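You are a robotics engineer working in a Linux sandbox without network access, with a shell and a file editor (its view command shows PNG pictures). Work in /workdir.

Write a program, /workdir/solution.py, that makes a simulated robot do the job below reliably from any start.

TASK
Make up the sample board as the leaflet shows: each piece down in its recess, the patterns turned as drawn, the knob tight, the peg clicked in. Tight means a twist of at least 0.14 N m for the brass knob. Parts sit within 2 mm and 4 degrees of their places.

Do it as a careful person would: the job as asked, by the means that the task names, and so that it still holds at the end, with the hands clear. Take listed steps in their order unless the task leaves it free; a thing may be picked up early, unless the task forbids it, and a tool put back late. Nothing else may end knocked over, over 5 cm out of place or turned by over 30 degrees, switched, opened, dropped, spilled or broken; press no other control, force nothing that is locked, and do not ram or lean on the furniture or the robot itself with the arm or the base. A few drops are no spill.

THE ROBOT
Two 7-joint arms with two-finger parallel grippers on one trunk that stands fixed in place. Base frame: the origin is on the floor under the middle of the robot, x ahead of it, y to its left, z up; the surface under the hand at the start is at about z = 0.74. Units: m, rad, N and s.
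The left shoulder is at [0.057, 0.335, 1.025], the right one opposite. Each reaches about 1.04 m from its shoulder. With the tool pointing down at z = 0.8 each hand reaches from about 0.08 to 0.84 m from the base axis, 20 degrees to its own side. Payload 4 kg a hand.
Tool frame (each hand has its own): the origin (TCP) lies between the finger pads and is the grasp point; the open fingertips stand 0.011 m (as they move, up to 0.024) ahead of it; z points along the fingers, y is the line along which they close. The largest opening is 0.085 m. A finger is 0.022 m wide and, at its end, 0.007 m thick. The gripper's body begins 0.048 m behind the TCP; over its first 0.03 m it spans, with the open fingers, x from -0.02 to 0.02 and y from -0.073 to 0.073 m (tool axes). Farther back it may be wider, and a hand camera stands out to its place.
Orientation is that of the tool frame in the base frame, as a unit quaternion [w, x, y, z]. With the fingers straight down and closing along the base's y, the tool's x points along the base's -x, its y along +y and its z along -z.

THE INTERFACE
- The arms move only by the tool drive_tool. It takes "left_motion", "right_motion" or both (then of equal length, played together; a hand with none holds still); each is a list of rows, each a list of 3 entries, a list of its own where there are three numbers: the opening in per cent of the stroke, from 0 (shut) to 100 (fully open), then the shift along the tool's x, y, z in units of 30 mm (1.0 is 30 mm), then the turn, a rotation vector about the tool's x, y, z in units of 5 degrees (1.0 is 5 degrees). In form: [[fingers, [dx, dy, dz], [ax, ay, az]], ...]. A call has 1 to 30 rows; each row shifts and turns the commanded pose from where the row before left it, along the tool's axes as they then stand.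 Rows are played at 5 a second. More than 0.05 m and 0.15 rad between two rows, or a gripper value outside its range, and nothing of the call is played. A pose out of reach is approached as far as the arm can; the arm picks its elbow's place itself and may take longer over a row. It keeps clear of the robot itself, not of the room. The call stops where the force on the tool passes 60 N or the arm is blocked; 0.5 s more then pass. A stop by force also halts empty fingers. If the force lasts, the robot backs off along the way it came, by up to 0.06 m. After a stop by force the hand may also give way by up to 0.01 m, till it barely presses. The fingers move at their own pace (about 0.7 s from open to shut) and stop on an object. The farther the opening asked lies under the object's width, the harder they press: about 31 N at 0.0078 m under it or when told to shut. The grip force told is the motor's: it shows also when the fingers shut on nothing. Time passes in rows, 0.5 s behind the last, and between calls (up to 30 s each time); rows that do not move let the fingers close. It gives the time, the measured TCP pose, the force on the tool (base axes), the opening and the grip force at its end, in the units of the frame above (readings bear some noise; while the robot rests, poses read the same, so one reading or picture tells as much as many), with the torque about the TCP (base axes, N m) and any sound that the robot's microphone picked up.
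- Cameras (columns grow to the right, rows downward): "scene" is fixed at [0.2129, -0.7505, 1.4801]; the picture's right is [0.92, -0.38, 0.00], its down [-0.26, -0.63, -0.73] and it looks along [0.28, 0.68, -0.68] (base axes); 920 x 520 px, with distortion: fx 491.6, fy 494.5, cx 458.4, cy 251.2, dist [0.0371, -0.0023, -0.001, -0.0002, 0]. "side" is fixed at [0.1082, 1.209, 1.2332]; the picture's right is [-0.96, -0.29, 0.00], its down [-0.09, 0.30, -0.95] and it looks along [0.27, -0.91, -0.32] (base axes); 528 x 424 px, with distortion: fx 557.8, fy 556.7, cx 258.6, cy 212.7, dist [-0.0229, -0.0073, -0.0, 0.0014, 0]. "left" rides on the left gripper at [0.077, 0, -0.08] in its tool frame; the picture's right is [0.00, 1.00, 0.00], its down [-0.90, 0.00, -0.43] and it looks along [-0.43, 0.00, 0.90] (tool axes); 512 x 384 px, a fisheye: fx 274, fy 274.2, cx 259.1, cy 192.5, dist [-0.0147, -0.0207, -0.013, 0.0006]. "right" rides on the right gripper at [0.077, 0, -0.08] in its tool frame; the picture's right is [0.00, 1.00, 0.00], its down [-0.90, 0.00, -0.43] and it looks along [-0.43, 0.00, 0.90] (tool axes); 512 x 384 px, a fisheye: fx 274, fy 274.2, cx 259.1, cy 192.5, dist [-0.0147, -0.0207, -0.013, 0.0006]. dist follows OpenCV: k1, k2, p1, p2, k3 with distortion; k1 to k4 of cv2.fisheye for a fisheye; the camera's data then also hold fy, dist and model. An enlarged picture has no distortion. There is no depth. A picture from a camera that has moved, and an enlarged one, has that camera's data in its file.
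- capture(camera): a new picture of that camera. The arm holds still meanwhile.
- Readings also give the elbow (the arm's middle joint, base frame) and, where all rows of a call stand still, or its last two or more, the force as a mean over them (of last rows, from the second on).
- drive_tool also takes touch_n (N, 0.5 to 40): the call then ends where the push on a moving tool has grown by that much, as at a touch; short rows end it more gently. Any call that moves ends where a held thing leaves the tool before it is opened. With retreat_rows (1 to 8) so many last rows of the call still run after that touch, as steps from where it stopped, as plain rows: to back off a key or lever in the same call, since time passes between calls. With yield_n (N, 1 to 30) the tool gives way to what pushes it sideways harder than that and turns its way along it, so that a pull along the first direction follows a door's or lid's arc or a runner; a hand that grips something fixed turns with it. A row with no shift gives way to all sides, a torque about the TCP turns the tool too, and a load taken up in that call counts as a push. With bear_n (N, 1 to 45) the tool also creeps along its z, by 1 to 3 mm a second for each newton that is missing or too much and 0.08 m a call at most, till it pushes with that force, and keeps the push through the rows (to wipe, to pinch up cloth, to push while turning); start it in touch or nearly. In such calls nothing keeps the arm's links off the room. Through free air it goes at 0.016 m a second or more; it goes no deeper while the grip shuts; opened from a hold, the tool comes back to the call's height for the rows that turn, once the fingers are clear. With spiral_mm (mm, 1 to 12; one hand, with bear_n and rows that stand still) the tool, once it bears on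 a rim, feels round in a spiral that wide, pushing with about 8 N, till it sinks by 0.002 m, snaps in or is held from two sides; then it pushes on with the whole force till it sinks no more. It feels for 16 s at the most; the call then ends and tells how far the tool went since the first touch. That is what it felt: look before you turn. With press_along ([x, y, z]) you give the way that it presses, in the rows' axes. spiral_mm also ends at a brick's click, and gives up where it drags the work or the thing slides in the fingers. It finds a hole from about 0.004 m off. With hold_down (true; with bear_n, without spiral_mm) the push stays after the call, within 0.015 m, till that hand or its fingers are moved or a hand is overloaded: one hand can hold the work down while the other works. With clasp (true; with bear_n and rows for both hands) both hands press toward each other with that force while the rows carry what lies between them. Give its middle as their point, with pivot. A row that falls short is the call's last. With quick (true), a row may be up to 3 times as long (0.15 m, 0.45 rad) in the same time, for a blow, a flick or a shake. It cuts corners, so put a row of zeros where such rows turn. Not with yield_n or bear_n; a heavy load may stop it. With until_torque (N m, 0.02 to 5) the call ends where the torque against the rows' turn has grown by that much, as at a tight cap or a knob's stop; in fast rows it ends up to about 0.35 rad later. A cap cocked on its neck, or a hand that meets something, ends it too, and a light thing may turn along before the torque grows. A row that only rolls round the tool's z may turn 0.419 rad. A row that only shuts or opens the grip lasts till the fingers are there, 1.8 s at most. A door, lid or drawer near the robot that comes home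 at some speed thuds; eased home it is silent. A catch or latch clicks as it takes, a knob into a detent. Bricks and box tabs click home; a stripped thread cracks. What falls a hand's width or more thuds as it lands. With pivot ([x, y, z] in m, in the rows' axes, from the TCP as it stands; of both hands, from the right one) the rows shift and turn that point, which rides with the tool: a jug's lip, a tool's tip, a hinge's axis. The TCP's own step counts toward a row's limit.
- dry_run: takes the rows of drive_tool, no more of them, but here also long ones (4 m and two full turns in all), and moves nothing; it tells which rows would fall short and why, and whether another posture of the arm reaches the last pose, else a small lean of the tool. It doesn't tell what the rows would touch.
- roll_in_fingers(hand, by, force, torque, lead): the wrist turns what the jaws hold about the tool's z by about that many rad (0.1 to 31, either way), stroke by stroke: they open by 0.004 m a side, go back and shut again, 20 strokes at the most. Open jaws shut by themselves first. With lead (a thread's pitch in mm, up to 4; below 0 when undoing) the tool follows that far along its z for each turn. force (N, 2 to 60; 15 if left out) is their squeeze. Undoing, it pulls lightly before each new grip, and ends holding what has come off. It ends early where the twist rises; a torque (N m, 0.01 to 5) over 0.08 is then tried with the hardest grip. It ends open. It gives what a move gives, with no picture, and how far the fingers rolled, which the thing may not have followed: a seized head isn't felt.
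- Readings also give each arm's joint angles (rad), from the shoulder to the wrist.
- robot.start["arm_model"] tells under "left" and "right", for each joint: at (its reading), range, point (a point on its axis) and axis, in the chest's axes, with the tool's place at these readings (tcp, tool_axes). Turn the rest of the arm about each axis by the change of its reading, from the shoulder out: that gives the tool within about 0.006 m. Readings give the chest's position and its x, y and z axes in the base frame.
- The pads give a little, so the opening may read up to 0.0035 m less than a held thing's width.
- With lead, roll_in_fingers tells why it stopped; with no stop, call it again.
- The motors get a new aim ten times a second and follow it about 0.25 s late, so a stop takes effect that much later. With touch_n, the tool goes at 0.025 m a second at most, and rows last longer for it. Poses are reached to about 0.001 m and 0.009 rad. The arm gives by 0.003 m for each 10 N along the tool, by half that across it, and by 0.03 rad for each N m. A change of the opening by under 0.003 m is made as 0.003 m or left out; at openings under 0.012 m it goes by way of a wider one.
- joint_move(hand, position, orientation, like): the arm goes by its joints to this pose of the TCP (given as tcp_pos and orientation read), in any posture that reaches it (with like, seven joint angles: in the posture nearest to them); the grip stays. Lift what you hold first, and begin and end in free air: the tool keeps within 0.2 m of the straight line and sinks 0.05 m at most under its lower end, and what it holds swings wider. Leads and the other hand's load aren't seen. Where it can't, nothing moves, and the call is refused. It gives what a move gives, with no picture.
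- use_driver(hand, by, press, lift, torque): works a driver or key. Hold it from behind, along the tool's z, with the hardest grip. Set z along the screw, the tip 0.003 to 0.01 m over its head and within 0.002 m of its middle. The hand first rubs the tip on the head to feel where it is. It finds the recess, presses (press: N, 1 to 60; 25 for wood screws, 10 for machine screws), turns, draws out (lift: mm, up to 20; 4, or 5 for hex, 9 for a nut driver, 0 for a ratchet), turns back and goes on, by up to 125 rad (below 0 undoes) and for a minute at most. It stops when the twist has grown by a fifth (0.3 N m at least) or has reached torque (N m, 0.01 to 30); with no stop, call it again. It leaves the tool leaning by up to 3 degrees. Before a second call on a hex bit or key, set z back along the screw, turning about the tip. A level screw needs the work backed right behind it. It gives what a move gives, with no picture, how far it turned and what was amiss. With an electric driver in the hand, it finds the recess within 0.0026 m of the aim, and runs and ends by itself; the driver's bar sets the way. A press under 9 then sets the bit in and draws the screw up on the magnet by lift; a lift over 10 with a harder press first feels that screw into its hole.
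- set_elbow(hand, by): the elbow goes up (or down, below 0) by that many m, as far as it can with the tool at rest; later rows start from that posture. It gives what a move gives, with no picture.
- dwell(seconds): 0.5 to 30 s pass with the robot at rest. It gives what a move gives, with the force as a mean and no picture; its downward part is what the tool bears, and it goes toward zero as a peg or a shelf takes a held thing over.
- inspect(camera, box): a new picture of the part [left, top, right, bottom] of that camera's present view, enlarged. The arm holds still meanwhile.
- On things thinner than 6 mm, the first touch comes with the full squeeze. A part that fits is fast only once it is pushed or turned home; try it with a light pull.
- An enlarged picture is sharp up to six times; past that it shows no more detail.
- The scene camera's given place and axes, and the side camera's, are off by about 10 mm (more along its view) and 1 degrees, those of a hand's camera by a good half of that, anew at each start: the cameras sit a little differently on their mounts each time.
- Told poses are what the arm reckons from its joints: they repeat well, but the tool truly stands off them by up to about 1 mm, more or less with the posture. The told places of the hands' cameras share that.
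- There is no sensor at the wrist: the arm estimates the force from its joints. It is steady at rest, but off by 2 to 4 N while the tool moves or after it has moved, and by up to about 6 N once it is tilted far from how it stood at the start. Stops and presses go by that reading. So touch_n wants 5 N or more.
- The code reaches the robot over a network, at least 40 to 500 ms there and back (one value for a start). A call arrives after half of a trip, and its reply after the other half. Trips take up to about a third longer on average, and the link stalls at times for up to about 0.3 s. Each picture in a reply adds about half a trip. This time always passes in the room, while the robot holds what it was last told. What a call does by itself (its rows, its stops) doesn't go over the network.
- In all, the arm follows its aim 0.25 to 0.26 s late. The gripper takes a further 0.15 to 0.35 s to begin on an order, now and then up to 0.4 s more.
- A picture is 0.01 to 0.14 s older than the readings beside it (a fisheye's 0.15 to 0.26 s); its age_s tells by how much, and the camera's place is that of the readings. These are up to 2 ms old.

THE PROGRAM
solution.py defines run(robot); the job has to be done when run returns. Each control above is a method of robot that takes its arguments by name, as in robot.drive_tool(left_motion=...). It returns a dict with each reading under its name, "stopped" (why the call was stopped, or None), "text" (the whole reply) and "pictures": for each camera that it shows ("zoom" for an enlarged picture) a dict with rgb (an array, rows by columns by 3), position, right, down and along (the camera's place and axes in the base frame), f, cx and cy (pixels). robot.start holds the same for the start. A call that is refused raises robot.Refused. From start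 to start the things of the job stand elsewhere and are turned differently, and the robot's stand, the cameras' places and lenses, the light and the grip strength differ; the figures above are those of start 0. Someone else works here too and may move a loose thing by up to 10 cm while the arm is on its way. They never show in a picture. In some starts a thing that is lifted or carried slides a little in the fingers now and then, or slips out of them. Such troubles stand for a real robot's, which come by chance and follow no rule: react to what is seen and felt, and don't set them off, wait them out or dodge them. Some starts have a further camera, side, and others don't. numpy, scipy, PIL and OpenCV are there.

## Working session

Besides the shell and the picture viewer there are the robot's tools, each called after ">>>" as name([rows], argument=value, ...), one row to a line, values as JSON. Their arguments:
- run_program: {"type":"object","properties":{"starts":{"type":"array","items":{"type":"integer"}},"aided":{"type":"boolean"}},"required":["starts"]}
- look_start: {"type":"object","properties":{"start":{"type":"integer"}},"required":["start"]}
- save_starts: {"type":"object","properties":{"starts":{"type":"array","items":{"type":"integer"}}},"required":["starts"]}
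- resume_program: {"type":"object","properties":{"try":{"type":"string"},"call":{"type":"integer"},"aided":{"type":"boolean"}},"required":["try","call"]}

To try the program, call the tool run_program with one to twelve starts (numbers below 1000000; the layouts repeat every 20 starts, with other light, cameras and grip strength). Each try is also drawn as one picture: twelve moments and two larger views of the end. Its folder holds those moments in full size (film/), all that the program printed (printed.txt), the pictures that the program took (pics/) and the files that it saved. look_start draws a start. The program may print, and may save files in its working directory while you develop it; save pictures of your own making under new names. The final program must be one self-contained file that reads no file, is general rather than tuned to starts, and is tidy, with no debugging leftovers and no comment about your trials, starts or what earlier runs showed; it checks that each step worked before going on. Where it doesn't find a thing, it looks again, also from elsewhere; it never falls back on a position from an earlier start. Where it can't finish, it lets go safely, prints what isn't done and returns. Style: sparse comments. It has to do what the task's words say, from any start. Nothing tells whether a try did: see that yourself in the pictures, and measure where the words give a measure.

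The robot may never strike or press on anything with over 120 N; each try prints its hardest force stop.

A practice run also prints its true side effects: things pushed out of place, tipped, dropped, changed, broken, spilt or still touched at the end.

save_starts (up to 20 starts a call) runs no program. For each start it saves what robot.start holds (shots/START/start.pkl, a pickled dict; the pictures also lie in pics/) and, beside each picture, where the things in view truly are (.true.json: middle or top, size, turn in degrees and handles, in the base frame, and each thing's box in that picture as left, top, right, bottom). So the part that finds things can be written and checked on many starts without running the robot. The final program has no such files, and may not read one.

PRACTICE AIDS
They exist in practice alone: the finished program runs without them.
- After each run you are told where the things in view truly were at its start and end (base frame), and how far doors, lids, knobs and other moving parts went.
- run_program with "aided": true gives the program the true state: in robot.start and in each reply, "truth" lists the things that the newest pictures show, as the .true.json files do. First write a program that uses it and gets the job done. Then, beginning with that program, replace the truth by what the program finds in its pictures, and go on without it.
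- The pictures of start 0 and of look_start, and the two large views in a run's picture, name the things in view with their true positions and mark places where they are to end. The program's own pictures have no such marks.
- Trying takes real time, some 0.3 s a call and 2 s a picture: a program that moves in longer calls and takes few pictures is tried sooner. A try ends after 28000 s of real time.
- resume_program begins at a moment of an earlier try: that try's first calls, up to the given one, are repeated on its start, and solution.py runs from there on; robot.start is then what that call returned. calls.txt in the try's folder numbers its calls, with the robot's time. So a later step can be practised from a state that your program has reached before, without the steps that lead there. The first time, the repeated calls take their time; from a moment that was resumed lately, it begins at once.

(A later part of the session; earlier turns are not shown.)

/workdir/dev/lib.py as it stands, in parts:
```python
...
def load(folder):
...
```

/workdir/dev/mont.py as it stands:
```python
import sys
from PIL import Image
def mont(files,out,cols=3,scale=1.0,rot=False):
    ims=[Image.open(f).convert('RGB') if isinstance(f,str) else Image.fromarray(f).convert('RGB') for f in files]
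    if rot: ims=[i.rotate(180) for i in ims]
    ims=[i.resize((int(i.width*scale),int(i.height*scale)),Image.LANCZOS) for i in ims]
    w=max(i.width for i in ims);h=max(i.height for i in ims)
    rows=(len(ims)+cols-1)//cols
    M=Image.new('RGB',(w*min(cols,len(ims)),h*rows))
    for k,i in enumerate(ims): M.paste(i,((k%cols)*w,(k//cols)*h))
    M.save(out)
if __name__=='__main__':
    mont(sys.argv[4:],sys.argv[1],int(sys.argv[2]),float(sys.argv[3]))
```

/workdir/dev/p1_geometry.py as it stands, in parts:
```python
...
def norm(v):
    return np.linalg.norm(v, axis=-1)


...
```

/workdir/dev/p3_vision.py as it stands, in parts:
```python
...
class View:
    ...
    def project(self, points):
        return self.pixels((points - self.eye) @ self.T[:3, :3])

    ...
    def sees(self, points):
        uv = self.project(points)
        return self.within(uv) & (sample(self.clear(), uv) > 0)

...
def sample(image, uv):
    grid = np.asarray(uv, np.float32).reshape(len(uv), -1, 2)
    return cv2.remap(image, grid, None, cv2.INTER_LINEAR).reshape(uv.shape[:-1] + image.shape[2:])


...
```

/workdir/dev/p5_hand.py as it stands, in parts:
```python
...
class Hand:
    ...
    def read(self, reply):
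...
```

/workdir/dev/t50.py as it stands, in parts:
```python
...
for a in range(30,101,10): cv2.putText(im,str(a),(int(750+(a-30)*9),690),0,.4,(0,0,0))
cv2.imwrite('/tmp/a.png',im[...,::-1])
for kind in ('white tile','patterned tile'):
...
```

>>> run_program(starts=[50,120,121,122,123,124,125,126,127,128,129,130], aided=true)

```text
start 50: the program ran to its end; ended at 1314 s after 705 calls; force stops 0; side effects: none; picture: runs/020_start50/film.png
truly, at the start (base frame, m): sample board middle [0.422, -0.104, 0.755], turned -87.0 degrees; white tile middle [0.47, 0.246, 0.755], turned -171.0 degrees; white tile middle [0.456, -0.344, 0.755], turned -92.0 degrees; white tile middle [0.317, 0.09, 0.755], turned 94.0 degrees; white tile middle [0.497, -0.54, 0.755], turned 92.0 degrees; white tile middle [0.374, 0.198, 0.755], turned 6.0 degrees; white tile middle [0.296, -0.508, 0.755], turned 10.0 degrees; white tile middle [0.386, 0.309, 0.755], turned 177.0 degrees; white tile middle [0.388, -0.568, 0.753], turned 167.0 degrees; brass trim middle [0.537, 0.198, 0.755], turned -91.0 degrees; patterned tile middle [0.285, 0.167, 0.755], turned -156.0 degrees; patterned tile middle [0.266, -0.317, 0.752], turned -135.0 degrees; patterned tile middle [0.386, 0.115, 0.755], turned -91.0 degrees; patterned tile middle [0.449, -0.433, 0.755], turned -134.0 degrees; cream paint sample middle [0.516, -0.301, 0.755], turned 88.0 degrees; yellow paint sample middle [0.474, 0.154, 0.755], turned -144.0 degrees
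truly, at the end (base frame, m): sample board middle [0.423, -0.104, 0.755], turned -87.0 degrees; white tile middle [0.307, -0.005, 0.76], turned -177.0 degrees; white tile middle [0.37, -0.001, 0.76], turned 3.0 degrees; white tile middle [0.375, -0.101, 0.76], turned 93.0 degrees; white tile middle [0.372, -0.051, 0.76], turned -177.0 degrees; white tile middle [0.312, -0.105, 0.76], turned 3.0 degrees; white tile middle [0.316, -0.154, 0.76], turned 93.0 degrees; white tile middle [0.377, -0.151, 0.76], turned 93.0 degrees; white tile middle [0.31, -0.054, 0.76], turned -87.0 degrees; brass trim middle [0.418, -0.073, 0.76], turned -87.0 degrees; patterned tile middle [0.464, -0.097, 0.76], turned 93.0 degrees; patterned tile middle [0.459, 0.003, 0.76], turned 3.0 degrees; patterned tile middle [0.462, -0.046, 0.76], turned -87.0 degrees; patterned tile middle [0.467, -0.147, 0.76], turned -177.0 degrees; cream paint sample middle [0.521, -0.002, 0.76], turned 93.0 degrees; yellow paint sample middle [0.524, -0.069, 0.76], turned -87.0 degrees
Setback: the white tile slipped out of the fingers
Setback: the orange sample slipped out of the fingers
Setback: the patterned tile slipped out of the fingers
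Setback: the right hand was held up on its way
Setback: the right hand was held up on its way
Setback: the right hand was held up on its way
Setback: the right hand was held up on its way
Setback: the right hand was held up on its way
Setback: the right hand was held up on its way
Setback: the right hand was held up on its way
Setback: the right hand was held up on its way
Setback: the right hand was held up on its way
Setback: the right hand was held up on its way
Setback: the right hand was held up on its way
Setback: the right hand was held up on its way
Setback: the right hand was held up on its way
Setback: the right hand was held up on its way
Setback: the right hand was held up on its way
Setback: the right hand was held up on its way
Setback: the right hand was held up on its way
Setback: the right hand was held up on its way
Setback: the right hand was held up on its way
Setback: the right hand was held up on its way
Setback: the right hand was held up on its way
Not done: wood sample.
sim 1314 cpu 135

start 120: the program ran to its end; ended at 960 s after 431 calls; force stops 0; side effects: none; picture: runs/020_start120/film.png
truly, at the start (base frame, m): sample board middle [0.488, -0.01, 0.755], turned -90.0 degrees; white tile middle [0.327, 0.384, 0.753], turned -4.0 degrees; white tile middle [0.368, -0.323, 0.755], turned -90.0 degrees; white tile middle [0.534, 0.296, 0.755], turned 166.0 degrees; white tile middle [0.435, -0.34, 0.755], turned -65.0 degrees; white tile middle [0.451, 0.305, 0.755], turned -169.0 degrees; white tile middle [0.429, -0.453, 0.755], turned 21.0 degrees; white tile middle [0.393, 0.426, 0.755], turned 10.0 degrees; white tile middle [0.502, -0.327, 0.755], turned 85.0 degrees; brass trim middle [0.6, 0.271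, 0.755], turned 102.0 degrees; patterned tile middle [0.341, 0.252, 0.755], turned 128.0 degrees; patterned tile middle [0.339, -0.403, 0.755], turned -105.0 degrees; patterned tile middle [0.424, 0.213, 0.755], turned 11.0 degrees; patterned tile middle [0.584, -0.201, 0.755], turned -90.0 degrees; cream paint sample middle [0.498, -0.213, 0.755], turned 125.0 degrees; yellow paint sample middle [0.529, 0.206, 0.755], turned -179.0 degrees
truly, at the end (base frame, m): sample board middle [0.487, -0.009, 0.755], turned -90.0 degrees; white tile middle [0.439, 0.046, 0.76], turned -90.0 degrees; white tile middle [0.439, -0.004, 0.76], turned -90.0 degrees; white tile middle [0.377, 0.097, 0.76], turned 89.0 degrees; white tile middle [0.377, -0.003, 0.76], turned -1.0 degrees; white tile middle [0.439, 0.096, 0.76], turned 180.0 degrees; white tile middle [0.376, -0.054, 0.76], turned 90.0 degrees; white tile middle [0.376, 0.047, 0.76], turned -90.0 degrees; white tile middle [0.438, -0.054, 0.76], turned 90.0 degrees; brass trim middle [0.484, 0.021, 0.76], turned 90.0 degrees; patterned tile middle [0.529, -0.004, 0.76], turned 90.0 degrees; patterned tile middle [0.529, -0.054, 0.76], turned 180.0 degrees; patterned tile middle [0.529, 0.097, 0.76], turned 0.0 degrees; patterned tile middle [0.529, 0.046, 0.76], turned -90.0 degrees; cream paint sample middle [0.591, 0.088, 0.76], turned 90.0 degrees; yellow paint sample middle [0.59, 0.021, 0.76], turned 89.0 degrees
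Setback: the white tile slipped out of the fingers
Setback: the white tile slipped out of the fingers
Setback: the cream sample slipped out of the fingers
The sample board is made up.
sim 960 cpu 55

start 121: the program ran to its end; ended at 908 s after 378 calls; force stops 0; side effects: none; picture: runs/020_start121/film.png
truly, at the start (base frame, m): sample board middle [0.452, 0.033, 0.755], turned -88.0 degrees; white tile middle [0.335, 0.482, 0.755], turned -28.0 degrees; white tile middle [0.399, -0.214, 0.755], turned -88.0 degrees; white tile middle [0.359, 0.283, 0.755], turned 115.0 degrees; white tile middle [0.535, -0.397, 0.755], turned 92.0 degrees; white tile middle [0.443, 0.353, 0.755], turned -90.0 degrees; white tile middle [0.46, -0.194, 0.755], turned -92.0 degrees; white tile middle [0.559, 0.239, 0.755], turned 144.0 degrees; white tile middle [0.454, -0.364, 0.755], turned -92.0 degrees; brass trim middle [0.604, 0.44, 0.755], turned -66.0 degrees; patterned tile middle [0.413, 0.535, 0.746], turned -179.0 degrees; patterned tile middle [0.38, -0.377, 0.755], turned 97.0 degrees; patterned tile middle [0.443, 0.268, 0.755], turned -90.0 degrees; patterned tile middle [0.457, -0.279, 0.755], turned -92.0 degrees; cream paint sample middle [0.631, -0.398, 0.755], turned 2.0 degrees; yellow paint sample middle [0.334, 0.362, 0.755], turned -41.0 degrees
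truly, at the end (base frame, m): sample board middle [0.452, 0.033, 0.755], turned -88.0 degrees; white tile middle [0.402, 0.087, 0.76], turned -88.0 degrees; white tile middle [0.404, 0.037, 0.76], turned 92.0 degrees; white tile middle [0.339, 0.135, 0.76], turned 2.0 degrees; white tile middle [0.343, -0.014, 0.76], turned -178.0 degrees; white tile middle [0.401, 0.137, 0.76], turned -88.0 degrees; white tile middle [0.405, -0.013, 0.76], turned -88.0 degrees; white tile middle [0.343, 0.036, 0.76], turned 92.0 degrees; white tile middle [0.341, 0.085, 0.76], turned 2.0 degrees; brass trim middle [0.448, 0.063, 0.76], turned -88.0 degrees; patterned tile middle [0.494, 0.039, 0.76], turned 91.0 degrees; patterned tile middle [0.495, -0.011, 0.76], turned -178.0 degrees; patterned tile middle [0.493, 0.089, 0.76], turned -88.0 degrees; patterned tile middle [0.491, 0.139, 0.76], turned 2.0 degrees; cream paint sample middle [0.552, 0.133, 0.76], turned 91.0 degrees; yellow paint sample middle [0.555, 0.066, 0.76], turned -89.0 degrees
Setback: the fingers did not get hold of the white tile
Setback: the white tile has slid too far in the fingers
The sample board is made up.
sim 908 cpu 44

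start 122: the program ran to its end; ended at 771 s after 367 calls; force stops 0; side effects: none; picture: runs/020_start122/film.png
truly, at the start (base frame, m): sample board middle [0.467, 0.036, 0.755], turned -92.0 degrees; white tile middle [0.353, 0.451, 0.755], turned 104.0 degrees; white tile middle [0.419, -0.221, 0.755], turned -24.0 degrees; white tile middle [0.33, 0.283, 0.754], turned 125.0 degrees; white tile middle [0.339, -0.383, 0.755], turned 77.0 degrees; white tile middle [0.448, 0.393, 0.755], turned -99.0 degrees; white tile middle [0.501, -0.272, 0.755], turned -119.0 degrees; white tile middle [0.466, 0.48, 0.755], turned -178.0 degrees; white tile middle [0.449, -0.402, 0.755], turned 78.0 degrees; brass trim middle [0.628, 0.424, 0.755], turned -14.0 degrees; patterned tile middle [0.328, 0.375, 0.753], turned -154.0 degrees; patterned tile middle [0.336, -0.253, 0.755], turned 17.0 degrees; patterned tile middle [0.455, 0.262, 0.755], turned 83.0 degrees; patterned tile middle [0.433, -0.29, 0.755], turned -84.0 degrees; cream paint sample middle [0.488, -0.165, 0.755], turned -169.0 degrees; yellow paint sample middle [0.529, 0.278, 0.755], turned -91.0 degrees
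truly, at the end (base frame, m): sample board middle [0.467, 0.036, 0.755], turned -92.0 degrees; white tile middle [0.422, 0.092, 0.76], turned 88.0 degrees; white tile middle [0.42, 0.043, 0.76], turned -2.0 degrees; white tile middle [0.361, 0.145, 0.76], turned 87.0 degrees; white tile middle [0.359, 0.095, 0.76], turned 178.0 degrees; white tile middle [0.424, 0.143, 0.76], turned -92.0 degrees; white tile middle [0.356, -0.005, 0.76], turned -92.0 degrees; white tile middle [0.357, 0.045, 0.76], turned 88.0 degrees; white tile middle [0.418, -0.007, 0.76], turned 88.0 degrees; brass trim middle [0.466, 0.066, 0.76], turned -92.0 degrees; patterned tile middle [0.508, -0.01, 0.76], turned 178.0 degrees; patterned tile middle [0.513, 0.139, 0.76], turned -2.0 degrees; patterned tile middle [0.509, 0.039, 0.76], turned 88.0 degrees; patterned tile middle [0.511, 0.089, 0.76], turned -92.0 degrees; cream paint sample middle [0.574, 0.129, 0.76], turned -92.0 degrees; yellow paint sample middle [0.572, 0.062, 0.76], turned -92.0 degrees
The sample board is made up.
sim 771 cpu 45

start 123: the program ran to its end; ended at 5257 s after 2190 calls; force stops 0; side effects: none; picture: runs/020_start123/film.png
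truly, at the start (base frame, m): sample board middle [0.58, -0.06, 0.755], turned -83.0 degrees; white tile middle [0.44, 0.359, 0.755], turned -37.0 degrees; white tile middle [0.485, -0.523, 0.752], turned 107.0 degrees; white tile middle [0.419, 0.198, 0.753], turned 99.0 degrees; white tile middle [0.42, -0.425, 0.753], turned -134.0 degrees; white tile middle [0.607, 0.234, 0.755], turned 73.0 degrees; white tile middle [0.609, -0.392, 0.755], turned 14.0 degrees; white tile middle [0.552, 0.372, 0.755], turned -38.0 degrees; white tile middle [0.568, -0.511, 0.754], turned -161.0 degrees; brass trim middle [0.693, 0.253, 0.755], turned -90.0 degrees; patterned tile middle [0.701, 0.398, 0.753], turned -64.0 degrees; patterned tile middle [0.515, -0.309, 0.755], turned 79.0 degrees; patterned tile middle [0.543, 0.168, 0.755], turned -90.0 degrees; patterned tile middle [0.543, -0.373, 0.755], turned -90.0 degrees; cream paint sample middle [0.616, -0.317, 0.755], turned -172.0 degrees; yellow paint sample middle [0.648, 0.147, 0.755], turned -90.0 degrees
truly, at the end (base frame, m): sample board middle [0.58, -0.06, 0.755], turned -83.0 degrees; white tile middle [0.518, 0.038, 0.76], turned -83.0 degrees; white tile middle [0.47, -0.068, 0.76], turned -173.0 degrees; white tile middle [0.532, -0.06, 0.76], turned 97.0 degrees; white tile middle [0.525, -0.011, 0.76], turned 7.0 degrees; white tile middle [0.464, -0.019, 0.76], turned 7.0 degrees; white tile middle [0.476, -0.119, 0.76], turned 7.0 degrees; white tile middle [0.458, 0.03, 0.76], turned -83.0 degrees; white tile middle [0.538, -0.111, 0.76], turned -84.0 degrees; brass trim middle [0.573, -0.031, 0.76], turned -83.0 degrees; patterned tile middle [0.608, 0.049, 0.76], turned 7.0 degrees;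 patterned tile middle [0.621, -0.05, 0.76], turned 97.0 degrees; patterned tile middle [0.627, -0.1, 0.76], turned -173.0 degrees; patterned tile middle [0.615, -0.001, 0.76], turned -83.0 degrees; cream paint sample middle [0.616, -0.317, 0.755], turned -172.0 degrees; yellow paint sample middle [0.577, 0.331, 0.755], turned -30.0 degrees
Setback: the white tile slipped out of the fingers
Setback: the cream sample is no longer where it was
Setback: the cream sample is no longer where it was
Setback: the cream sample is no longer where it was
Setback: the cream sample is no longer where it was
Setback: the cream sample is no longer where it was
Setback: the cream sample is no longer where it was
Setback: the cream sample is no longer where it was
Setback: the cream sample is no longer where it was
Setback: the orange sample is no longer where it was
Setback: the patterned tile slipped out of the fingers
Setback: the patterned tile slipped out of the fingers
Setback: the patterned tile slipped out of the fingers
Not done: cream sample, yellow sample, marble sample, wood sample, knob, peg.
sim 5257 cpu 831

start 124: the program ran to its end; ended at 821 s after 400 calls; force stops 0; side effects: none; picture: runs/020_start124/film.png
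truly, at the start (base frame, m): sample board middle [0.538, 0.04, 0.755], turned -90.0 degrees; white tile middle [0.418, 0.438, 0.755], turned -90.0 degrees; white tile middle [0.395, -0.281, 0.755], turned -5.0 degrees; white tile middle [0.573, 0.338, 0.755], turned -165.0 degrees; white tile middle [0.599, -0.385, 0.755], turned 15.0 degrees; white tile middle [0.504, 0.393, 0.755], turned -162.0 degrees; white tile middle [0.505, -0.152, 0.755], turned -22.0 degrees; white tile middle [0.396, 0.503, 0.752], turned -169.0 degrees; white tile middle [0.471, -0.358, 0.755], turned -77.0 degrees; brass trim middle [0.643, 0.353, 0.755], turned -90.0 degrees; patterned tile middle [0.382, 0.324, 0.755], turned -18.0 degrees; patterned tile middle [0.384, -0.2, 0.753], turned 154.0 degrees; patterned tile middle [0.587, 0.255, 0.755], turned 123.0 degrees; patterned tile middle [0.518, -0.277, 0.755], turned 20.0 degrees; cream paint sample middle [0.693, -0.378, 0.754], turned 36.0 degrees; yellow paint sample middle [0.65, 0.5, 0.752], turned -11.0 degrees
truly, at the end (base frame, m): sample board middle [0.538, 0.04, 0.755], turned -90.0 degrees; white tile middle [0.429, 0.045, 0.76], turned 180.0 degrees; white tile middle [0.49, 0.044, 0.76], turned 0.0 degrees; white tile middle [0.428, 0.144, 0.76], turned 180.0 degrees; white tile middle [0.428, -0.005, 0.76], turned 90.0 degrees; white tile middle [0.428, 0.094, 0.76], turned 180.0 degrees; white tile middle [0.49, 0.145, 0.76], turned 0.0 degrees; white tile middle [0.49, 0.095, 0.76], turned 180.0 degrees; white tile middle [0.49, -0.006, 0.76], turned 0.0 degrees; brass trim middle [0.535, 0.069, 0.76], turned -90.0 degrees; patterned tile middle [0.58, 0.145, 0.76], turned 0.0 degrees; patterned tile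 middle [0.58, 0.095, 0.76], turned -90.0 degrees; patterned tile middle [0.58, 0.044, 0.76], turned 90.0 degrees; patterned tile middle [0.58, -0.005, 0.76], turned 180.0 degrees; cream paint sample middle [0.641, 0.137, 0.76], turned 89.0 degrees; yellow paint sample middle [0.642, 0.069, 0.76], turned -90.0 degrees
Setback: the white tile slipped out of the fingers
Setback: the white tile has slid too far in the fingers
Setback: the marble sample slipped out of the fingers
The sample board is made up.
sim 821 cpu 46

start 125: the program ran to its end; ended at 434 s after 289 calls; force stops 0; side effects: none; picture: runs/020_start125/film.png
truly, at the start (base frame, m): sample board middle [0.488, -0.06, 0.755], turned -90.0 degrees; white tile middle [0.332, 0.37, 0.752], turned 175.0 degrees; white tile middle [0.369, -0.385, 0.755], turned -89.0 degrees; white tile middle [0.384, 0.129, 0.755], turned 89.0 degrees; white tile middle [0.507, -0.513, 0.755], turned -6.0 degrees; white tile middle [0.527, 0.193, 0.755], turned 30.0 degrees; white tile middle [0.402, -0.281, 0.755], turned 40.0 degrees; white tile middle [0.466, 0.382, 0.755], turned -22.0 degrees; white tile middle [0.382, -0.519, 0.755], turned 55.0 degrees; brass trim middle [0.591, 0.301, 0.755], turned 98.0 degrees; patterned tile middle [0.353, 0.26, 0.755], turned 91.0 degrees; patterned tile middle [0.321, -0.26, 0.754], turned 20.0 degrees; patterned tile middle [0.457, 0.178, 0.755], turned -90.0 degrees; patterned tile middle [0.444, -0.383, 0.755], turned -89.0 degrees; cream paint sample middle [0.517, -0.297, 0.755], turned -89.0 degrees; yellow paint sample middle [0.614, 0.153, 0.755], turned -51.0 degrees
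truly, at the end (base frame, m): sample board middle [0.488, -0.06, 0.755], turned -90.0 degrees; white tile middle [0.569, 0.259, 0.755], turned 0.0 degrees; white tile middle [0.44, -0.055, 0.76], turned 0.0 degrees; white tile middle [0.441, 0.045, 0.76], turned 90.0 degrees; white tile middle [0.377, -0.105, 0.76], turned 90.0 degrees; white tile middle [0.378, 0.045, 0.76], turned 0.0 degrees; white tile middle [0.378, -0.055, 0.76], turned 90.0 degrees; white tile middle [0.378, -0.005, 0.76], turned -90.0 degrees; white tile middle [0.441, -0.106, 0.76], turned 90.0 degrees; brass trim middle [0.485, -0.031, 0.76], turned 90.0 degrees; patterned tile middle [0.353, 0.26, 0.755], turned 91.0 degrees; patterned tile middle [0.321, -0.26, 0.754], turned 20.0 degrees; patterned tile middle [0.457, 0.178, 0.755], turned -90.0 degrees; patterned tile middle [0.444, -0.383, 0.755], turned -89.0 degrees; cream paint sample middle [0.517, -0.297, 0.755], turned -89.0 degrees; yellow paint sample middle [0.614, 0.153, 0.755], turned -51.0 degrees
Setback: the white tile slipped out of the fingers
Setback: the white tile is no longer where it was
Setback: the left hand was held up on its way
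Setback: the left hand was held up on its way
Setback: the left hand was held up on its way
Setback: the left hand was held up on its way
Setback: the left hand was held up on its way
Setback: the left hand was held up on its way
Setback: the left hand was held up on its way
Setback: the left hand was held up on its way
Setback: the left hand was held up on its way
Setback: the left hand was held up on its way
Setback: the left hand was held up on its way
Setback: the left hand was held up on its way
Setback: the left hand was held up on its way
Setback: the left hand was held up on its way
Setback: the left hand was held up on its way
Setback: the left hand was held up on its way
Setback: the left hand was held up on its way
Setback: the left hand was held up on its way
Setback: the left hand was held up on its way
Setback: the left hand was held up on its way
Setback: the left hand was held up on its way
Setback: the left hand was held up on its way
Setback: the left hand was held up on its way
Setback: the left hand was held up on its way
Setback: the left hand was held up on its way
Not done: white tile, cream sample, yellow sample, orange sample, patterned tile, patterned tile, patterned tile, patterned tile, marble sample, wood sample, knob, peg.
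sim 434 cpu 40

start 126: the program ran to its end; ended at 830 s after 393 calls; force stops 0; side effects: none; picture: runs/020_start126/film.png
truly, at the start (base frame, m): sample board middle [0.488, 0.023, 0.755], turned -90.0 degrees; white tile middle [0.312, 0.42, 0.752], turned -59.0 degrees; white tile middle [0.347, -0.303, 0.755], turned -88.0 degrees; white tile middle [0.329, 0.228, 0.755], turned -172.0 degrees; white tile middle [0.316, -0.418, 0.755], turned -131.0 degrees; white tile middle [0.443, 0.353, 0.755], turned -90.0 degrees; white tile middle [0.419, -0.216, 0.755], turned -88.0 degrees; white tile middle [0.443, 0.438, 0.755], turned -90.0 degrees; white tile middle [0.491, -0.398, 0.755], turned -36.0 degrees; brass trim middle [0.639, 0.384, 0.753], turned -110.0 degrees; patterned tile middle [0.368, 0.353, 0.755], turned -90.0 degrees; patterned tile middle [0.35, -0.234, 0.755], turned -121.0 degrees; patterned tile middle [0.443, 0.268, 0.755], turned -90.0 degrees; patterned tile middle [0.422, -0.301, 0.755], turned -88.0 degrees; cream paint sample middle [0.494, -0.214, 0.755], turned -88.0 degrees; yellow paint sample middle [0.515, 0.304, 0.755], turned -153.0 degrees
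truly, at the end (base frame, m): sample board middle [0.488, 0.023, 0.755], turned -90.0 degrees; white tile middle [0.378, 0.128, 0.76], turned 180.0 degrees; white tile middle [0.378, 0.028, 0.76], turned -90.0 degrees; white tile middle [0.441, 0.078, 0.76], turned 180.0 degrees; white tile middle [0.44, 0.028, 0.76], turned 0.0 degrees; white tile middle [0.441, 0.128, 0.76], turned -90.0 degrees; white tile middle [0.44, -0.022, 0.76], turned -90.0 degrees; white tile middle [0.377, 0.078, 0.76], turned 180.0 degrees; white tile middle [0.378, -0.022, 0.76], turned 0.0 degrees; brass trim middle [0.484, 0.053, 0.76], turned -90.0 degrees; patterned tile middle [0.529, -0.023, 0.76], turned 180.0 degrees; patterned tile middle [0.53, 0.027, 0.76], turned 90.0 degrees; patterned tile middle [0.53, 0.078, 0.76], turned -90.0 degrees; patterned tile middle [0.53, 0.127, 0.76], turned 0.0 degrees; cream paint sample middle [0.591, 0.119, 0.76], turned -90.0 degrees; yellow paint sample middle [0.591, 0.052, 0.76], turned -90.0 degrees
Setback: the trim has slid too far in the fingers
Setback: the patterned tile slipped out of the fingers
Setback: the wood sample slipped out of the fingers
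The sample board is made up.
sim 830 cpu 46

start 127: the program ran to its end; ended at 855 s after 396 calls; force stops 0; side effects: none; picture: runs/020_start127/film.png
truly, at the start (base frame, m): sample board middle [0.538, -0.06, 0.755], turned -90.0 degrees; white tile middle [0.406, 0.344, 0.755], turned 99.0 degrees; white tile middle [0.384, -0.39, 0.755], turned -5.0 degrees; white tile middle [0.413, 0.126, 0.755], turned -78.0 degrees; white tile middle [0.429, -0.481, 0.755], turned -66.0 degrees; white tile middle [0.493, 0.253, 0.755], turned -90.0 degrees; white tile middle [0.51, -0.303, 0.755], turned 1.0 degrees; white tile middle [0.491, 0.364, 0.755], turned 73.0 degrees; white tile middle [0.55, -0.523, 0.751], turned 85.0 degrees; brass trim middle [0.643, 0.253, 0.755], turned -90.0 degrees; patterned tile middle [0.392, 0.231, 0.755], turned -107.0 degrees; patterned tile middle [0.418, -0.32, 0.755], turned -14.0 degrees; patterned tile middle [0.511, 0.123, 0.755], turned -83.0 degrees; patterned tile middle [0.521, -0.394, 0.755], turned -109.0 degrees; cream paint sample middle [0.68, -0.403, 0.754], turned -99.0 degrees; yellow paint sample middle [0.576, 0.199, 0.755], turned 0.0 degrees
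truly, at the end (base frame, m): sample board middle [0.538, -0.06, 0.755], turned -90.0 degrees; white tile middle [0.49, -0.006, 0.76], turned 90.0 degrees; white tile middle [0.489, -0.055, 0.76], turned 0.0 degrees; white tile middle [0.428, 0.045, 0.76], turned -90.0 degrees; white tile middle [0.427, -0.056, 0.76], turned 0.0 degrees; white tile middle [0.49, 0.045, 0.76], turned -90.0 degrees; white tile middle [0.49, -0.106, 0.76], turned 0.0 degrees; white tile middle [0.428, -0.106, 0.76], turned 0.0 degrees; white tile middle [0.429, -0.005, 0.76], turned -180.0 degrees; brass trim middle [0.535, -0.03, 0.76], turned -90.0 degrees; patterned tile middle [0.579, -0.055, 0.76], turned 90.0 degrees; patterned tile middle [0.58, 0.045, 0.76], turned 0.0 degrees; patterned tile middle [0.58, -0.005, 0.76], turned -90.0 degrees; patterned tile middle [0.58, -0.106, 0.76], turned -180.0 degrees; cream paint sample middle [0.641, 0.037, 0.76], turned -90.0 degrees; yellow paint sample middle [0.641, -0.03, 0.76], turned -90.0 degrees
Setback: the white tile slipped out of the fingers
Setback: the fingers did not get hold of the white tile
The sample board is made up.
sim 855 cpu 48

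start 128: the program ran to its end; ended at 856 s after 397 calls; force stops 0; side effects: none; picture: runs/020_start128/film.png
truly, at the start (base frame, m): sample board middle [0.435, -0.015, 0.755], turned -88.0 degrees; white tile middle [0.318, 0.388, 0.755], turned -90.0 degrees; white tile middle [0.271, -0.359, 0.755], turned -77.0 degrees; white tile middle [0.291, 0.453, 0.752], turned -21.0 degrees; white tile middle [0.289, -0.456, 0.755], turned -114.0 degrees; white tile middle [0.393, 0.303, 0.755], turned -90.0 degrees; white tile middle [0.364, -0.262, 0.755], turned 3.0 degrees; white tile middle [0.292, 0.182, 0.755], turned 50.0 degrees; white tile middle [0.388, -0.431, 0.755], turned -87.0 degrees; brass trim middle [0.543, 0.303, 0.755], turned -90.0 degrees; patterned tile middle [0.318, 0.303, 0.755], turned -90.0 degrees; patterned tile middle [0.298, -0.28, 0.755], turned -13.0 degrees; patterned tile middle [0.393, 0.218, 0.755], turned -90.0 degrees; patterned tile middle [0.383, -0.346, 0.755], turned -87.0 degrees; cream paint sample middle [0.546, -0.231, 0.755], turned 37.0 degrees; yellow paint sample middle [0.458, 0.184, 0.755], turned 94.0 degrees
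truly, at the end (base frame, m): sample board middle [0.369, -0.026, 0.755], turned -88.0 degrees; white tile middle [0.318, 0.078, 0.76], turned -178.0 degrees; white tile middle [0.323, -0.072, 0.76], turned 2.0 degrees; white tile middle [0.32, 0.027, 0.76], turned -88.0 degrees; white tile middle [0.261, -0.074, 0.76], turned 2.0 degrees; white tile middle [0.26, -0.025, 0.76], turned -178.0 degrees; white tile middle [0.321, -0.022, 0.76], turned 92.0 degrees; white tile middle [0.257, 0.075, 0.76], turned 1.0 degrees; white tile middle [0.257, 0.026, 0.76], turned 2.0 degrees; brass trim middle [0.366, 0.004, 0.76], turned -88.0 degrees; patterned tile middle [0.413, -0.07, 0.76], turned -178.0 degrees; patterned tile middle [0.411, -0.019, 0.76], turned 91.0 degrees; patterned tile middle [0.41, 0.031, 0.76], turned -88.0 degrees; patterned tile middle [0.408, 0.08, 0.76], turned 2.0 degrees; cream paint sample middle [0.469, 0.074, 0.76], turned 92.0 degrees; yellow paint sample middle [0.471, 0.006, 0.76], turned 92.0 degrees
Setback: the board has been moved
Setback: the orange sample slipped out of the fingers
Setback: the wood sample slipped out of the fingers
The sample board is made up.
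sim 856 cpu 46

start 129: the program ran to its end; ended at 905 s after 403 calls; force stops 0; side effects: none; picture: runs/020_start129/film.png
truly, at the start (base frame, m): sample board middle [0.538, -0.06, 0.755], turned -90.0 degrees; white tile middle [0.412, 0.383, 0.755], turned -162.0 degrees; white tile middle [0.682, -0.39, 0.754], turned -23.0 degrees; white tile middle [0.385, 0.142, 0.755], turned 138.0 degrees; white tile middle [0.366, -0.47, 0.752], turned -124.0 degrees; white tile middle [0.504, 0.241, 0.755], turned 86.0 degrees; white tile middle [0.496, -0.311, 0.755], turned -14.0 degrees; white tile middle [0.502, 0.339, 0.755], turned -77.0 degrees; white tile middle [0.601, -0.472, 0.755], turned -36.0 degrees; brass trim middle [0.645, 0.389, 0.754], turned 78.0 degrees; patterned tile middle [0.603, 0.163, 0.755], turned 148.0 degrees; patterned tile middle [0.589, -0.241, 0.755], turned -92.0 degrees; patterned tile middle [0.476, 0.17, 0.755], turned -93.0 degrees; patterned tile middle [0.451, -0.474, 0.755], turned 180.0 degrees; cream paint sample middle [0.603, -0.329, 0.755], turned -57.0 degrees; yellow paint sample middle [0.67, 0.238, 0.754], turned 30.0 degrees
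truly, at the end (base frame, m): sample board middle [0.566, -0.049, 0.755], turned -89.0 degrees; white tile middle [0.516, 0.054, 0.76], turned -179.0 degrees; white tile middle [0.519, -0.046, 0.76], turned -89.0 degrees; white tile middle [0.457, -0.047, 0.76], turned 91.0 degrees; white tile middle [0.518, 0.005, 0.76], turned 1.0 degrees; white tile middle [0.456, 0.004, 0.76], turned 91.0 degrees; white tile middle [0.458, -0.097, 0.76], turned 1.0 degrees; white tile middle [0.454, 0.054, 0.76], turned -88.0 degrees; white tile middle [0.52, -0.096, 0.76], turned 1.0 degrees; brass trim middle [0.562, -0.019, 0.76], turned 91.0 degrees; patterned tile middle [0.609, -0.043, 0.76], turned 92.0 degrees; patterned tile middle [0.607, 0.057, 0.76], turned 1.0 degrees; patterned tile middle [0.607, 0.006, 0.76], turned -88.0 degrees; patterned tile middle [0.609, -0.093, 0.76], turned -178.0 degrees; cream paint sample middle [0.668, 0.05, 0.76], turned -89.0 degrees; yellow paint sample middle [0.669, -0.017, 0.76], turned 92.0 degrees
Setback: the board has been moved
Setback: the white tile has slid too far in the fingers
Setback: the marble sample is not down in its place
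The sample board is made up.
sim 905 cpu 47

start 130: the program ran to its end; ended at 882 s after 377 calls; force stops 0; side effects: none; picture: runs/020_start130/film.png
truly, at the start (base frame, m): sample board middle [0.422, -0.104, 0.755], turned -87.0 degrees; white tile middle [0.47, 0.246, 0.755], turned -171.0 degrees; white tile middle [0.456, -0.344, 0.755], turned -92.0 degrees; white tile middle [0.317, 0.09, 0.755], turned 94.0 degrees; white tile middle [0.497, -0.54, 0.755], turned 92.0 degrees; white tile middle [0.374, 0.198, 0.755], turned 6.0 degrees; white tile middle [0.296, -0.508, 0.755], turned 10.0 degrees; white tile middle [0.386, 0.309, 0.755], turned 177.0 degrees; white tile middle [0.388, -0.568, 0.753], turned 167.0 degrees; brass trim middle [0.537, 0.198, 0.755], turned -91.0 degrees; patterned tile middle [0.285, 0.167, 0.755], turned -156.0 degrees; patterned tile middle [0.266, -0.317, 0.752], turned -135.0 degrees; patterned tile middle [0.386, 0.115, 0.755], turned -91.0 degrees; patterned tile middle [0.449, -0.433, 0.755], turned -134.0 degrees; cream paint sample middle [0.516, -0.301, 0.755], turned 88.0 degrees; yellow paint sample middle [0.474, 0.154, 0.755], turned -144.0 degrees
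truly, at the end (base frame, m): sample board middle [0.422, -0.104, 0.755], turned -87.0 degrees; white tile middle [0.307, -0.005, 0.76], turned -177.0 degrees; white tile middle [0.37, -0.001, 0.76], turned 3.0 degrees; white tile middle [0.374, -0.101, 0.76], turned 93.0 degrees; white tile middle [0.372, -0.051, 0.76], turned -177.0 degrees; white tile middle [0.312, -0.104, 0.76], turned 3.0 degrees; white tile middle [0.315, -0.154, 0.76], turned 93.0 degrees; white tile middle [0.377, -0.151, 0.76], turned 94.0 degrees; white tile middle [0.31, -0.054, 0.76], turned -87.0 degrees; brass trim middle [0.418, -0.074, 0.76], turned -87.0 degrees; patterned tile middle [0.464, -0.096, 0.76], turned 93.0 degrees; patterned tile middle [0.458, 0.003, 0.76], turned 3.0 degrees; patterned tile middle [0.461, -0.046, 0.76], turned -87.0 degrees; patterned tile middle [0.466, -0.147, 0.76], turned -177.0 degrees; cream paint sample middle [0.521, -0.001, 0.76], turned 93.0 degrees; yellow paint sample middle [0.524, -0.069, 0.76], turned -87.0 degrees
The sample board is made up.
sim 882 cpu 47
```

```bash
cd /workdir/runs && for s in 50 125; do echo "=== $s"; n=$(grep -n "held up" 020_start$s/notes.txt | head -1 | cut -d: -f1); sed -n "$((n-9)),$((n+5))p" 020_start$s/notes.txt | cut -c1-200; grep -v "TOUCH\|left the tool" 020_start$s/texts.txt | cut -c1-250 | head -5; done; echo === 123; grep -A1 "PICK.*\(cream\|orange\|yellow\)" 020_start123/notes.txt | head -8; grep "found\|missing" 020_start123/notes.txt | sed -n '19,34p' | cut -c1-150
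```

```text
=== 50
  622  grip False 40.10 [ 0.7 -0.1 -0.9] [ 0.2  0.7 -0.7] 0.00
  625  held 0.84 [ 0.   0.1 -0.9] [-0. -0.  0.]
  625  board 0.96 [-0.   0.1  0. ] [-0.5  0.9 -1.3]
  628  touch [0.3 0.2 0.8] [-0.  -0.   0.1] [ 0.  -1.7  1. ]
  631  seated 0.90 [-0.3  0.1  0.7] 0.82 0.26 True
  631 PICK right wood sample [ 306.4 -576.2  750.6] lean 0 0.00
  635   short right [20.3 75.1  5.5] [-2.8  0.1 -2.3] None [-3.1 -1.1 -1.6  2.1 -1.1  1.5  1.8] [37.8 69.8 77.  20.5]
  636   short right [20.9 74.4  5.8] [-2.8  0.1 -2.3] None [-3.1 -1.1 -1.6  2.1 -1.1  1.5  1.8] [37.9 70.1 77.  20.5]
  636   short right [21.1 73.2  5.7] [-3.   0.5 -2.8] None [-3.1 -1.1 -1.6  2.1 -1.1  1.5  1.8] [37.8 69.1 78.5 20.9]
  636 TROUBLE the right hand was held up on its way
  646 missing []
  646 PICK right wood sample [ 306.4 -576.2  750.6] lean 0 0.00
  648   short right [-0.5 37.4 78.1] [  7.3  -0.3 -15.8] None [-3.1 -0.9 -1.6  2.  -0.9  1.4 -1.2] [  40.    88.  -216.9    9.4]
  648   short right [ 0.5 36.9 77.4] [  7.5  -0.2 -15.9] None [-3.1 -0.9 -1.6  2.  -0.9  1.4 -1.2] [  40.    87.7 -217.4    8.9]
  649   short right [ 1.7 36.6 77.3] [  7.8  -0.4 -16.1] None [-3.1 -0.9 -1.6  2.  -0.9  1.4 -1.2] [  39.9   87.  -217.1    9. ]
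  635 right hand out of reach, approached as far as the arm can: row 9 (row 9: joint 1 at its end (1 is at the shoulder); short by 0.034 m and 0.035 rad)
  636 right hand out of reach, approached as far as the arm can: row 1 (row 1: joint 1 at its end (1 is at the shoulder); short by 0.038 m and 0.035 rad)
  636 right hand out of reach, approached as far as the arm can: row 1 (row 1: joint 1 at its end (1 is at the shoulder); short by 0.038 m and 0.035 rad)
  648 right hand out of reach, approached as far as the arm can: row 3 (row 3: joint 1 at its end (1 is at the shoulder); short by 0.01 m and 0.035 rad)
  648 right hand out of reach, approached as far as the arm can: row 1 (row 1: joint 1 at its end (1 is at the shoulder); short by 0.041 m and 0.105 rad)
=== 125
  293 TROUBLE the white tile is no longer where it was
  303   found white tile [302.4 450.1 746. ] 0.46
  303 missing []
  303 PICK left white tile [302.4 450.1 746. ] lean -10 1.00
  308  refind 0.81 [ 0.4 -0.3  0.1] 0.46 0.14
  313  grip False 45.20 [-1.  -0.4  0.4] [0.1 0.  0.1] 0.00
  317   short left [-27.   86.9   0.9] [ -2.1   1.6 -13.9] None [ 3.1 -1.3  1.6  1.8  1.2  1.6 -0.3] [ 48.1  87.9 -56.1  11.8]
  318   short left [-26.   86.9   0.9] [ -2.1   1.7 -13.9] None [ 3.1 -1.2  1.7  1.8  1.2  1.5 -0.3] [ 48.2  88.  -56.5  11.5]
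  318   short left [-25.1  86.3   0.6] [ -2.1   1.7 -14. ] None [ 3.1 -1.3  1.6  1.8  1.2  1.6 -0.4] [ 48.3  88.1 -56.4  11.5]
  318 TROUBLE the left hand was held up on its way
  318 SET DOWN white tile [568.4 260.2 755.1] 0.00
  322  held 0.86 [-0.2  0.1 -0.2] [0.  1.2 0. ]
  326  touch [-0.1  0.3  0.6]
  328 PICK left white tile [568.4 260.2 755.1] lean 0 0.00
  331  refind 0.91 [ 0.   0.6 -0.2] 0.00 0.34
  317 left hand out of reach, approached as far as the arm can: row 13 (row 13: joint 1 at its end (1 is at the shoulder); short by 0.005 m and 0.017 rad)
  318 left hand out of reach, approached as far as the arm can: row 1 (row 1: joint 1 at its end (1 is at the shoulder); short by 0.03 m and 0.087 rad)
  318 left hand out of reach, approached as far as the arm can: row 1 (row 1: joint 1 at its end (1 is at the shoulder); short by 0.029 m and 0.087 rad)
  338 left hand out of reach, approached as far as the arm can: row 8 (row 8: joint 1, 7 at its end (1 is at the shoulder); short by 0.008 m and 0.0 rad)
  339 left hand out of reach, approached as far as the arm can: row 1 (row 1: joint 1, 7 at its end (1 is at the shoulder); short by 0.023 m and 0.017 rad)
=== 123
  465 PICK left cream sample [647.5 146.9 755.8] lean 0 0.00
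  470  refind 0.95 [-0.2 -0.5 -0.4] 0.63 0.06
--
  481 PICK left cream sample [476.9  51.3 781.1] lean 0 0.00
  486  refind 0.43 [-2.3 -5.1 -9.1] 8.84 0.21
--
  519 PICK left cream sample [647.9 146.6 755. ] lean -135 2.50
  527  refind 0.96 [-0.2  0.7  0.3] 179.36 179.61
  335 missing []
  481   found cream sample [476.9  51.3 781.1] 8.84
  481 missing []
  519 missing []
  609 missing []
  819   found cream sample [615.2 290.7 756.5] 0.36
  819   found patterned tile [542.4 167.5 755.7] 0.11
  819   found wood sample [ 646.8 -458.5  757.1] 0.48
  819   found patterned tile [ 542.4 -373.5  756.7] 0.25
  819   found patterned tile [ 514.3 -309.7  756.4] 0.28
  819   found marble sample [ 718.8 -431.8  756.7] 0.67
  819   found patterned tile [700.4 398.  751.9] 12.54
  883 missing []
  901 missing []
  938 missing []
 1026 missing []
```

```bash
cd /workdir/runs && awk '$1<200 || ($1>=465 && $1<830)' 020_start123/notes.txt | grep "cream\|yellow\|orange\|missing" | cut -c1-170 | head -40; cd ../dev; export OMP_NUM_THREADS=1 OPENBLAS_NUM_THREADS=1; cat > t56.py <<'E'
exec(open('lib.py').read())
V,_=load('../runs/020_start123');ims=[]
P=np.array([.648,.147,.76])
for v in V:
    if v.e['time']<530 and v.sees(P[None])[0] and (v.e['time']<130 or v.e['time']>460):
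        c=v.project(P);w=int(v.f*.12/norm(v.eye-P));im=cv2.resize(cv2.getRectSubPix(v.rgb,(w,w),(float(c[0]),float(c[1]))),(150,150))
        lab=sample(v.lab(),c[None])[0]
        cv2.putText(im,'%s %.0f'%(v.e['tag'],v.e['time']),(2,12),0,.4,(255,0,255));cv2.putText(im,str(lab.round().astype(int)),(2,145),0,.4,(255,0,0));ims.append(im)
ims=ims[:24]
while len(ims)%8: ims.append(ims[0]*0)
cv2.imwrite('/tmp/a.png',np.vstack([np.hstack(ims[i:i+8]) for i in range(0,len(ims),8)])[...,::-1])
E
python3 t56.py
```

```text
   96   found cream sample [647.5 146.9 755.8] 0.63
  146   leads orange sample [(array([451.3, 273.3, 756.1]), 179, 0.97), (array([ 615.3, -317.7,  756.4]), 179, 0.94), (array([704.5, -44.5, 775.2]), 72, 0.46), (array([ 5
  172   locate orange sample 0.89 [451.9 273.5 754.9] 0.42 [ 0.6  0.3 -1.2]
  172   leads yellow sample [(array([ 615.3, -317.7,  756.4]), 179, 0.94), (array([704.5, -44.5, 775.2]), 72, 0.46), (array([ 582.1, -698.7,  756.8]), 144, 0.43), (array(
  196   locate yellow sample 0.88 [ 615.8 -317.1  755.3] 179.67 [ 0.5  0.6 -1.1]
  196 missing []
  465 PICK left cream sample [647.5 146.9 755.8] lean 0 0.00
  470 TROUBLE the cream sample is no longer where it was
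  481   found cream sample [476.9  51.3 781.1] 8.84
  481 missing []
  481 PICK left cream sample [476.9  51.3 781.1] lean 0 0.00
  486 TROUBLE the cream sample is no longer where it was
  500   leads cream sample [(array([650.1, 148.8, 752. ]), 179, 0.9), (array([691.4,  51. , 765.9]), 137, 0.73), (array([437.9, -72.6, 769.5]), 89, 0.51), (array([ 529.6,
  519   locate cream sample 0.92 [647.9 146.6 755. ] 179.36 [-2.2 -2.2  3. ]
  519 missing []
  519 PICK left cream sample [647.9 146.6 755. ] lean -135 2.50
  534 SET DOWN cream sample [655.7 250.3 779.1] 90.00
  548 PICK left cream sample [655.7 250.3 779.1] lean 45 2.50
  562 SET DOWN cream sample [616.4 291.  755.2] 0.00
  576 PICK left cream sample [616.4 291.  755.2] lean 0 0.00
  581 TROUBLE the cream sample is no longer where it was
  594   leads cream sample [(array([616.2, 290.2, 754.9]), 180, 1.1), (array([495.4, 131. , 767.1]), 133, 0.44), (array([670.5, 125.7, 781.6]), 111, 0.34), (array([823.2,
  609   locate cream sample 0.90 [616.3 290.1 754.8] 179.74 [ 0.1 -0.1 -0.1]
  609 missing []
  614 PICK right cream sample [616.3 290.1 754.8] lean -135 2.50
  627 SET DOWN cream sample [616.4 291.  779.1] 90.00
  640 PICK right cream sample [616.4 291.  779.1] lean 135 2.50
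  652 SET DOWN cream sample [616.4 291.  779.1] 90.00
  663 PICK right cream sample [616.4 291.  779.1] lean 135 3.50
  671 SET DOWN cream sample [616.4 291.  779.1] 90.00
  681 PICK right cream sample [616.4 291.  779.1] lean -135 3.50
  692 SET DOWN cream sample [616.4 291.  779.1] 90.00
  703 PICK right cream sample [616.4 291.  779.1] lean 135 3.50
  714 SET DOWN cream sample [616.4 291.  779.1] 90.00
  731 PICK left cream sample [616.4 291.  779.1] lean 45 2.50
  743 SET DOWN cream sample [616.4 291.  755.2] 0.00
  757 PICK left cream sample [616.4 291.  755.2] lean 0 0.00
  762 TROUBLE the cream sample is no longer where it was
  819   found cream sample [615.2 290.7 756.5] 0.36
  819   leads orange sample [(array([451.3, 273.4, 755.9]), 179, 0.96), (array([ 615.4, -317.7,  756.3]), 178, 0.93), (array([ 912.2, -266.5,  750.1]), 171, 0.43), (array
```

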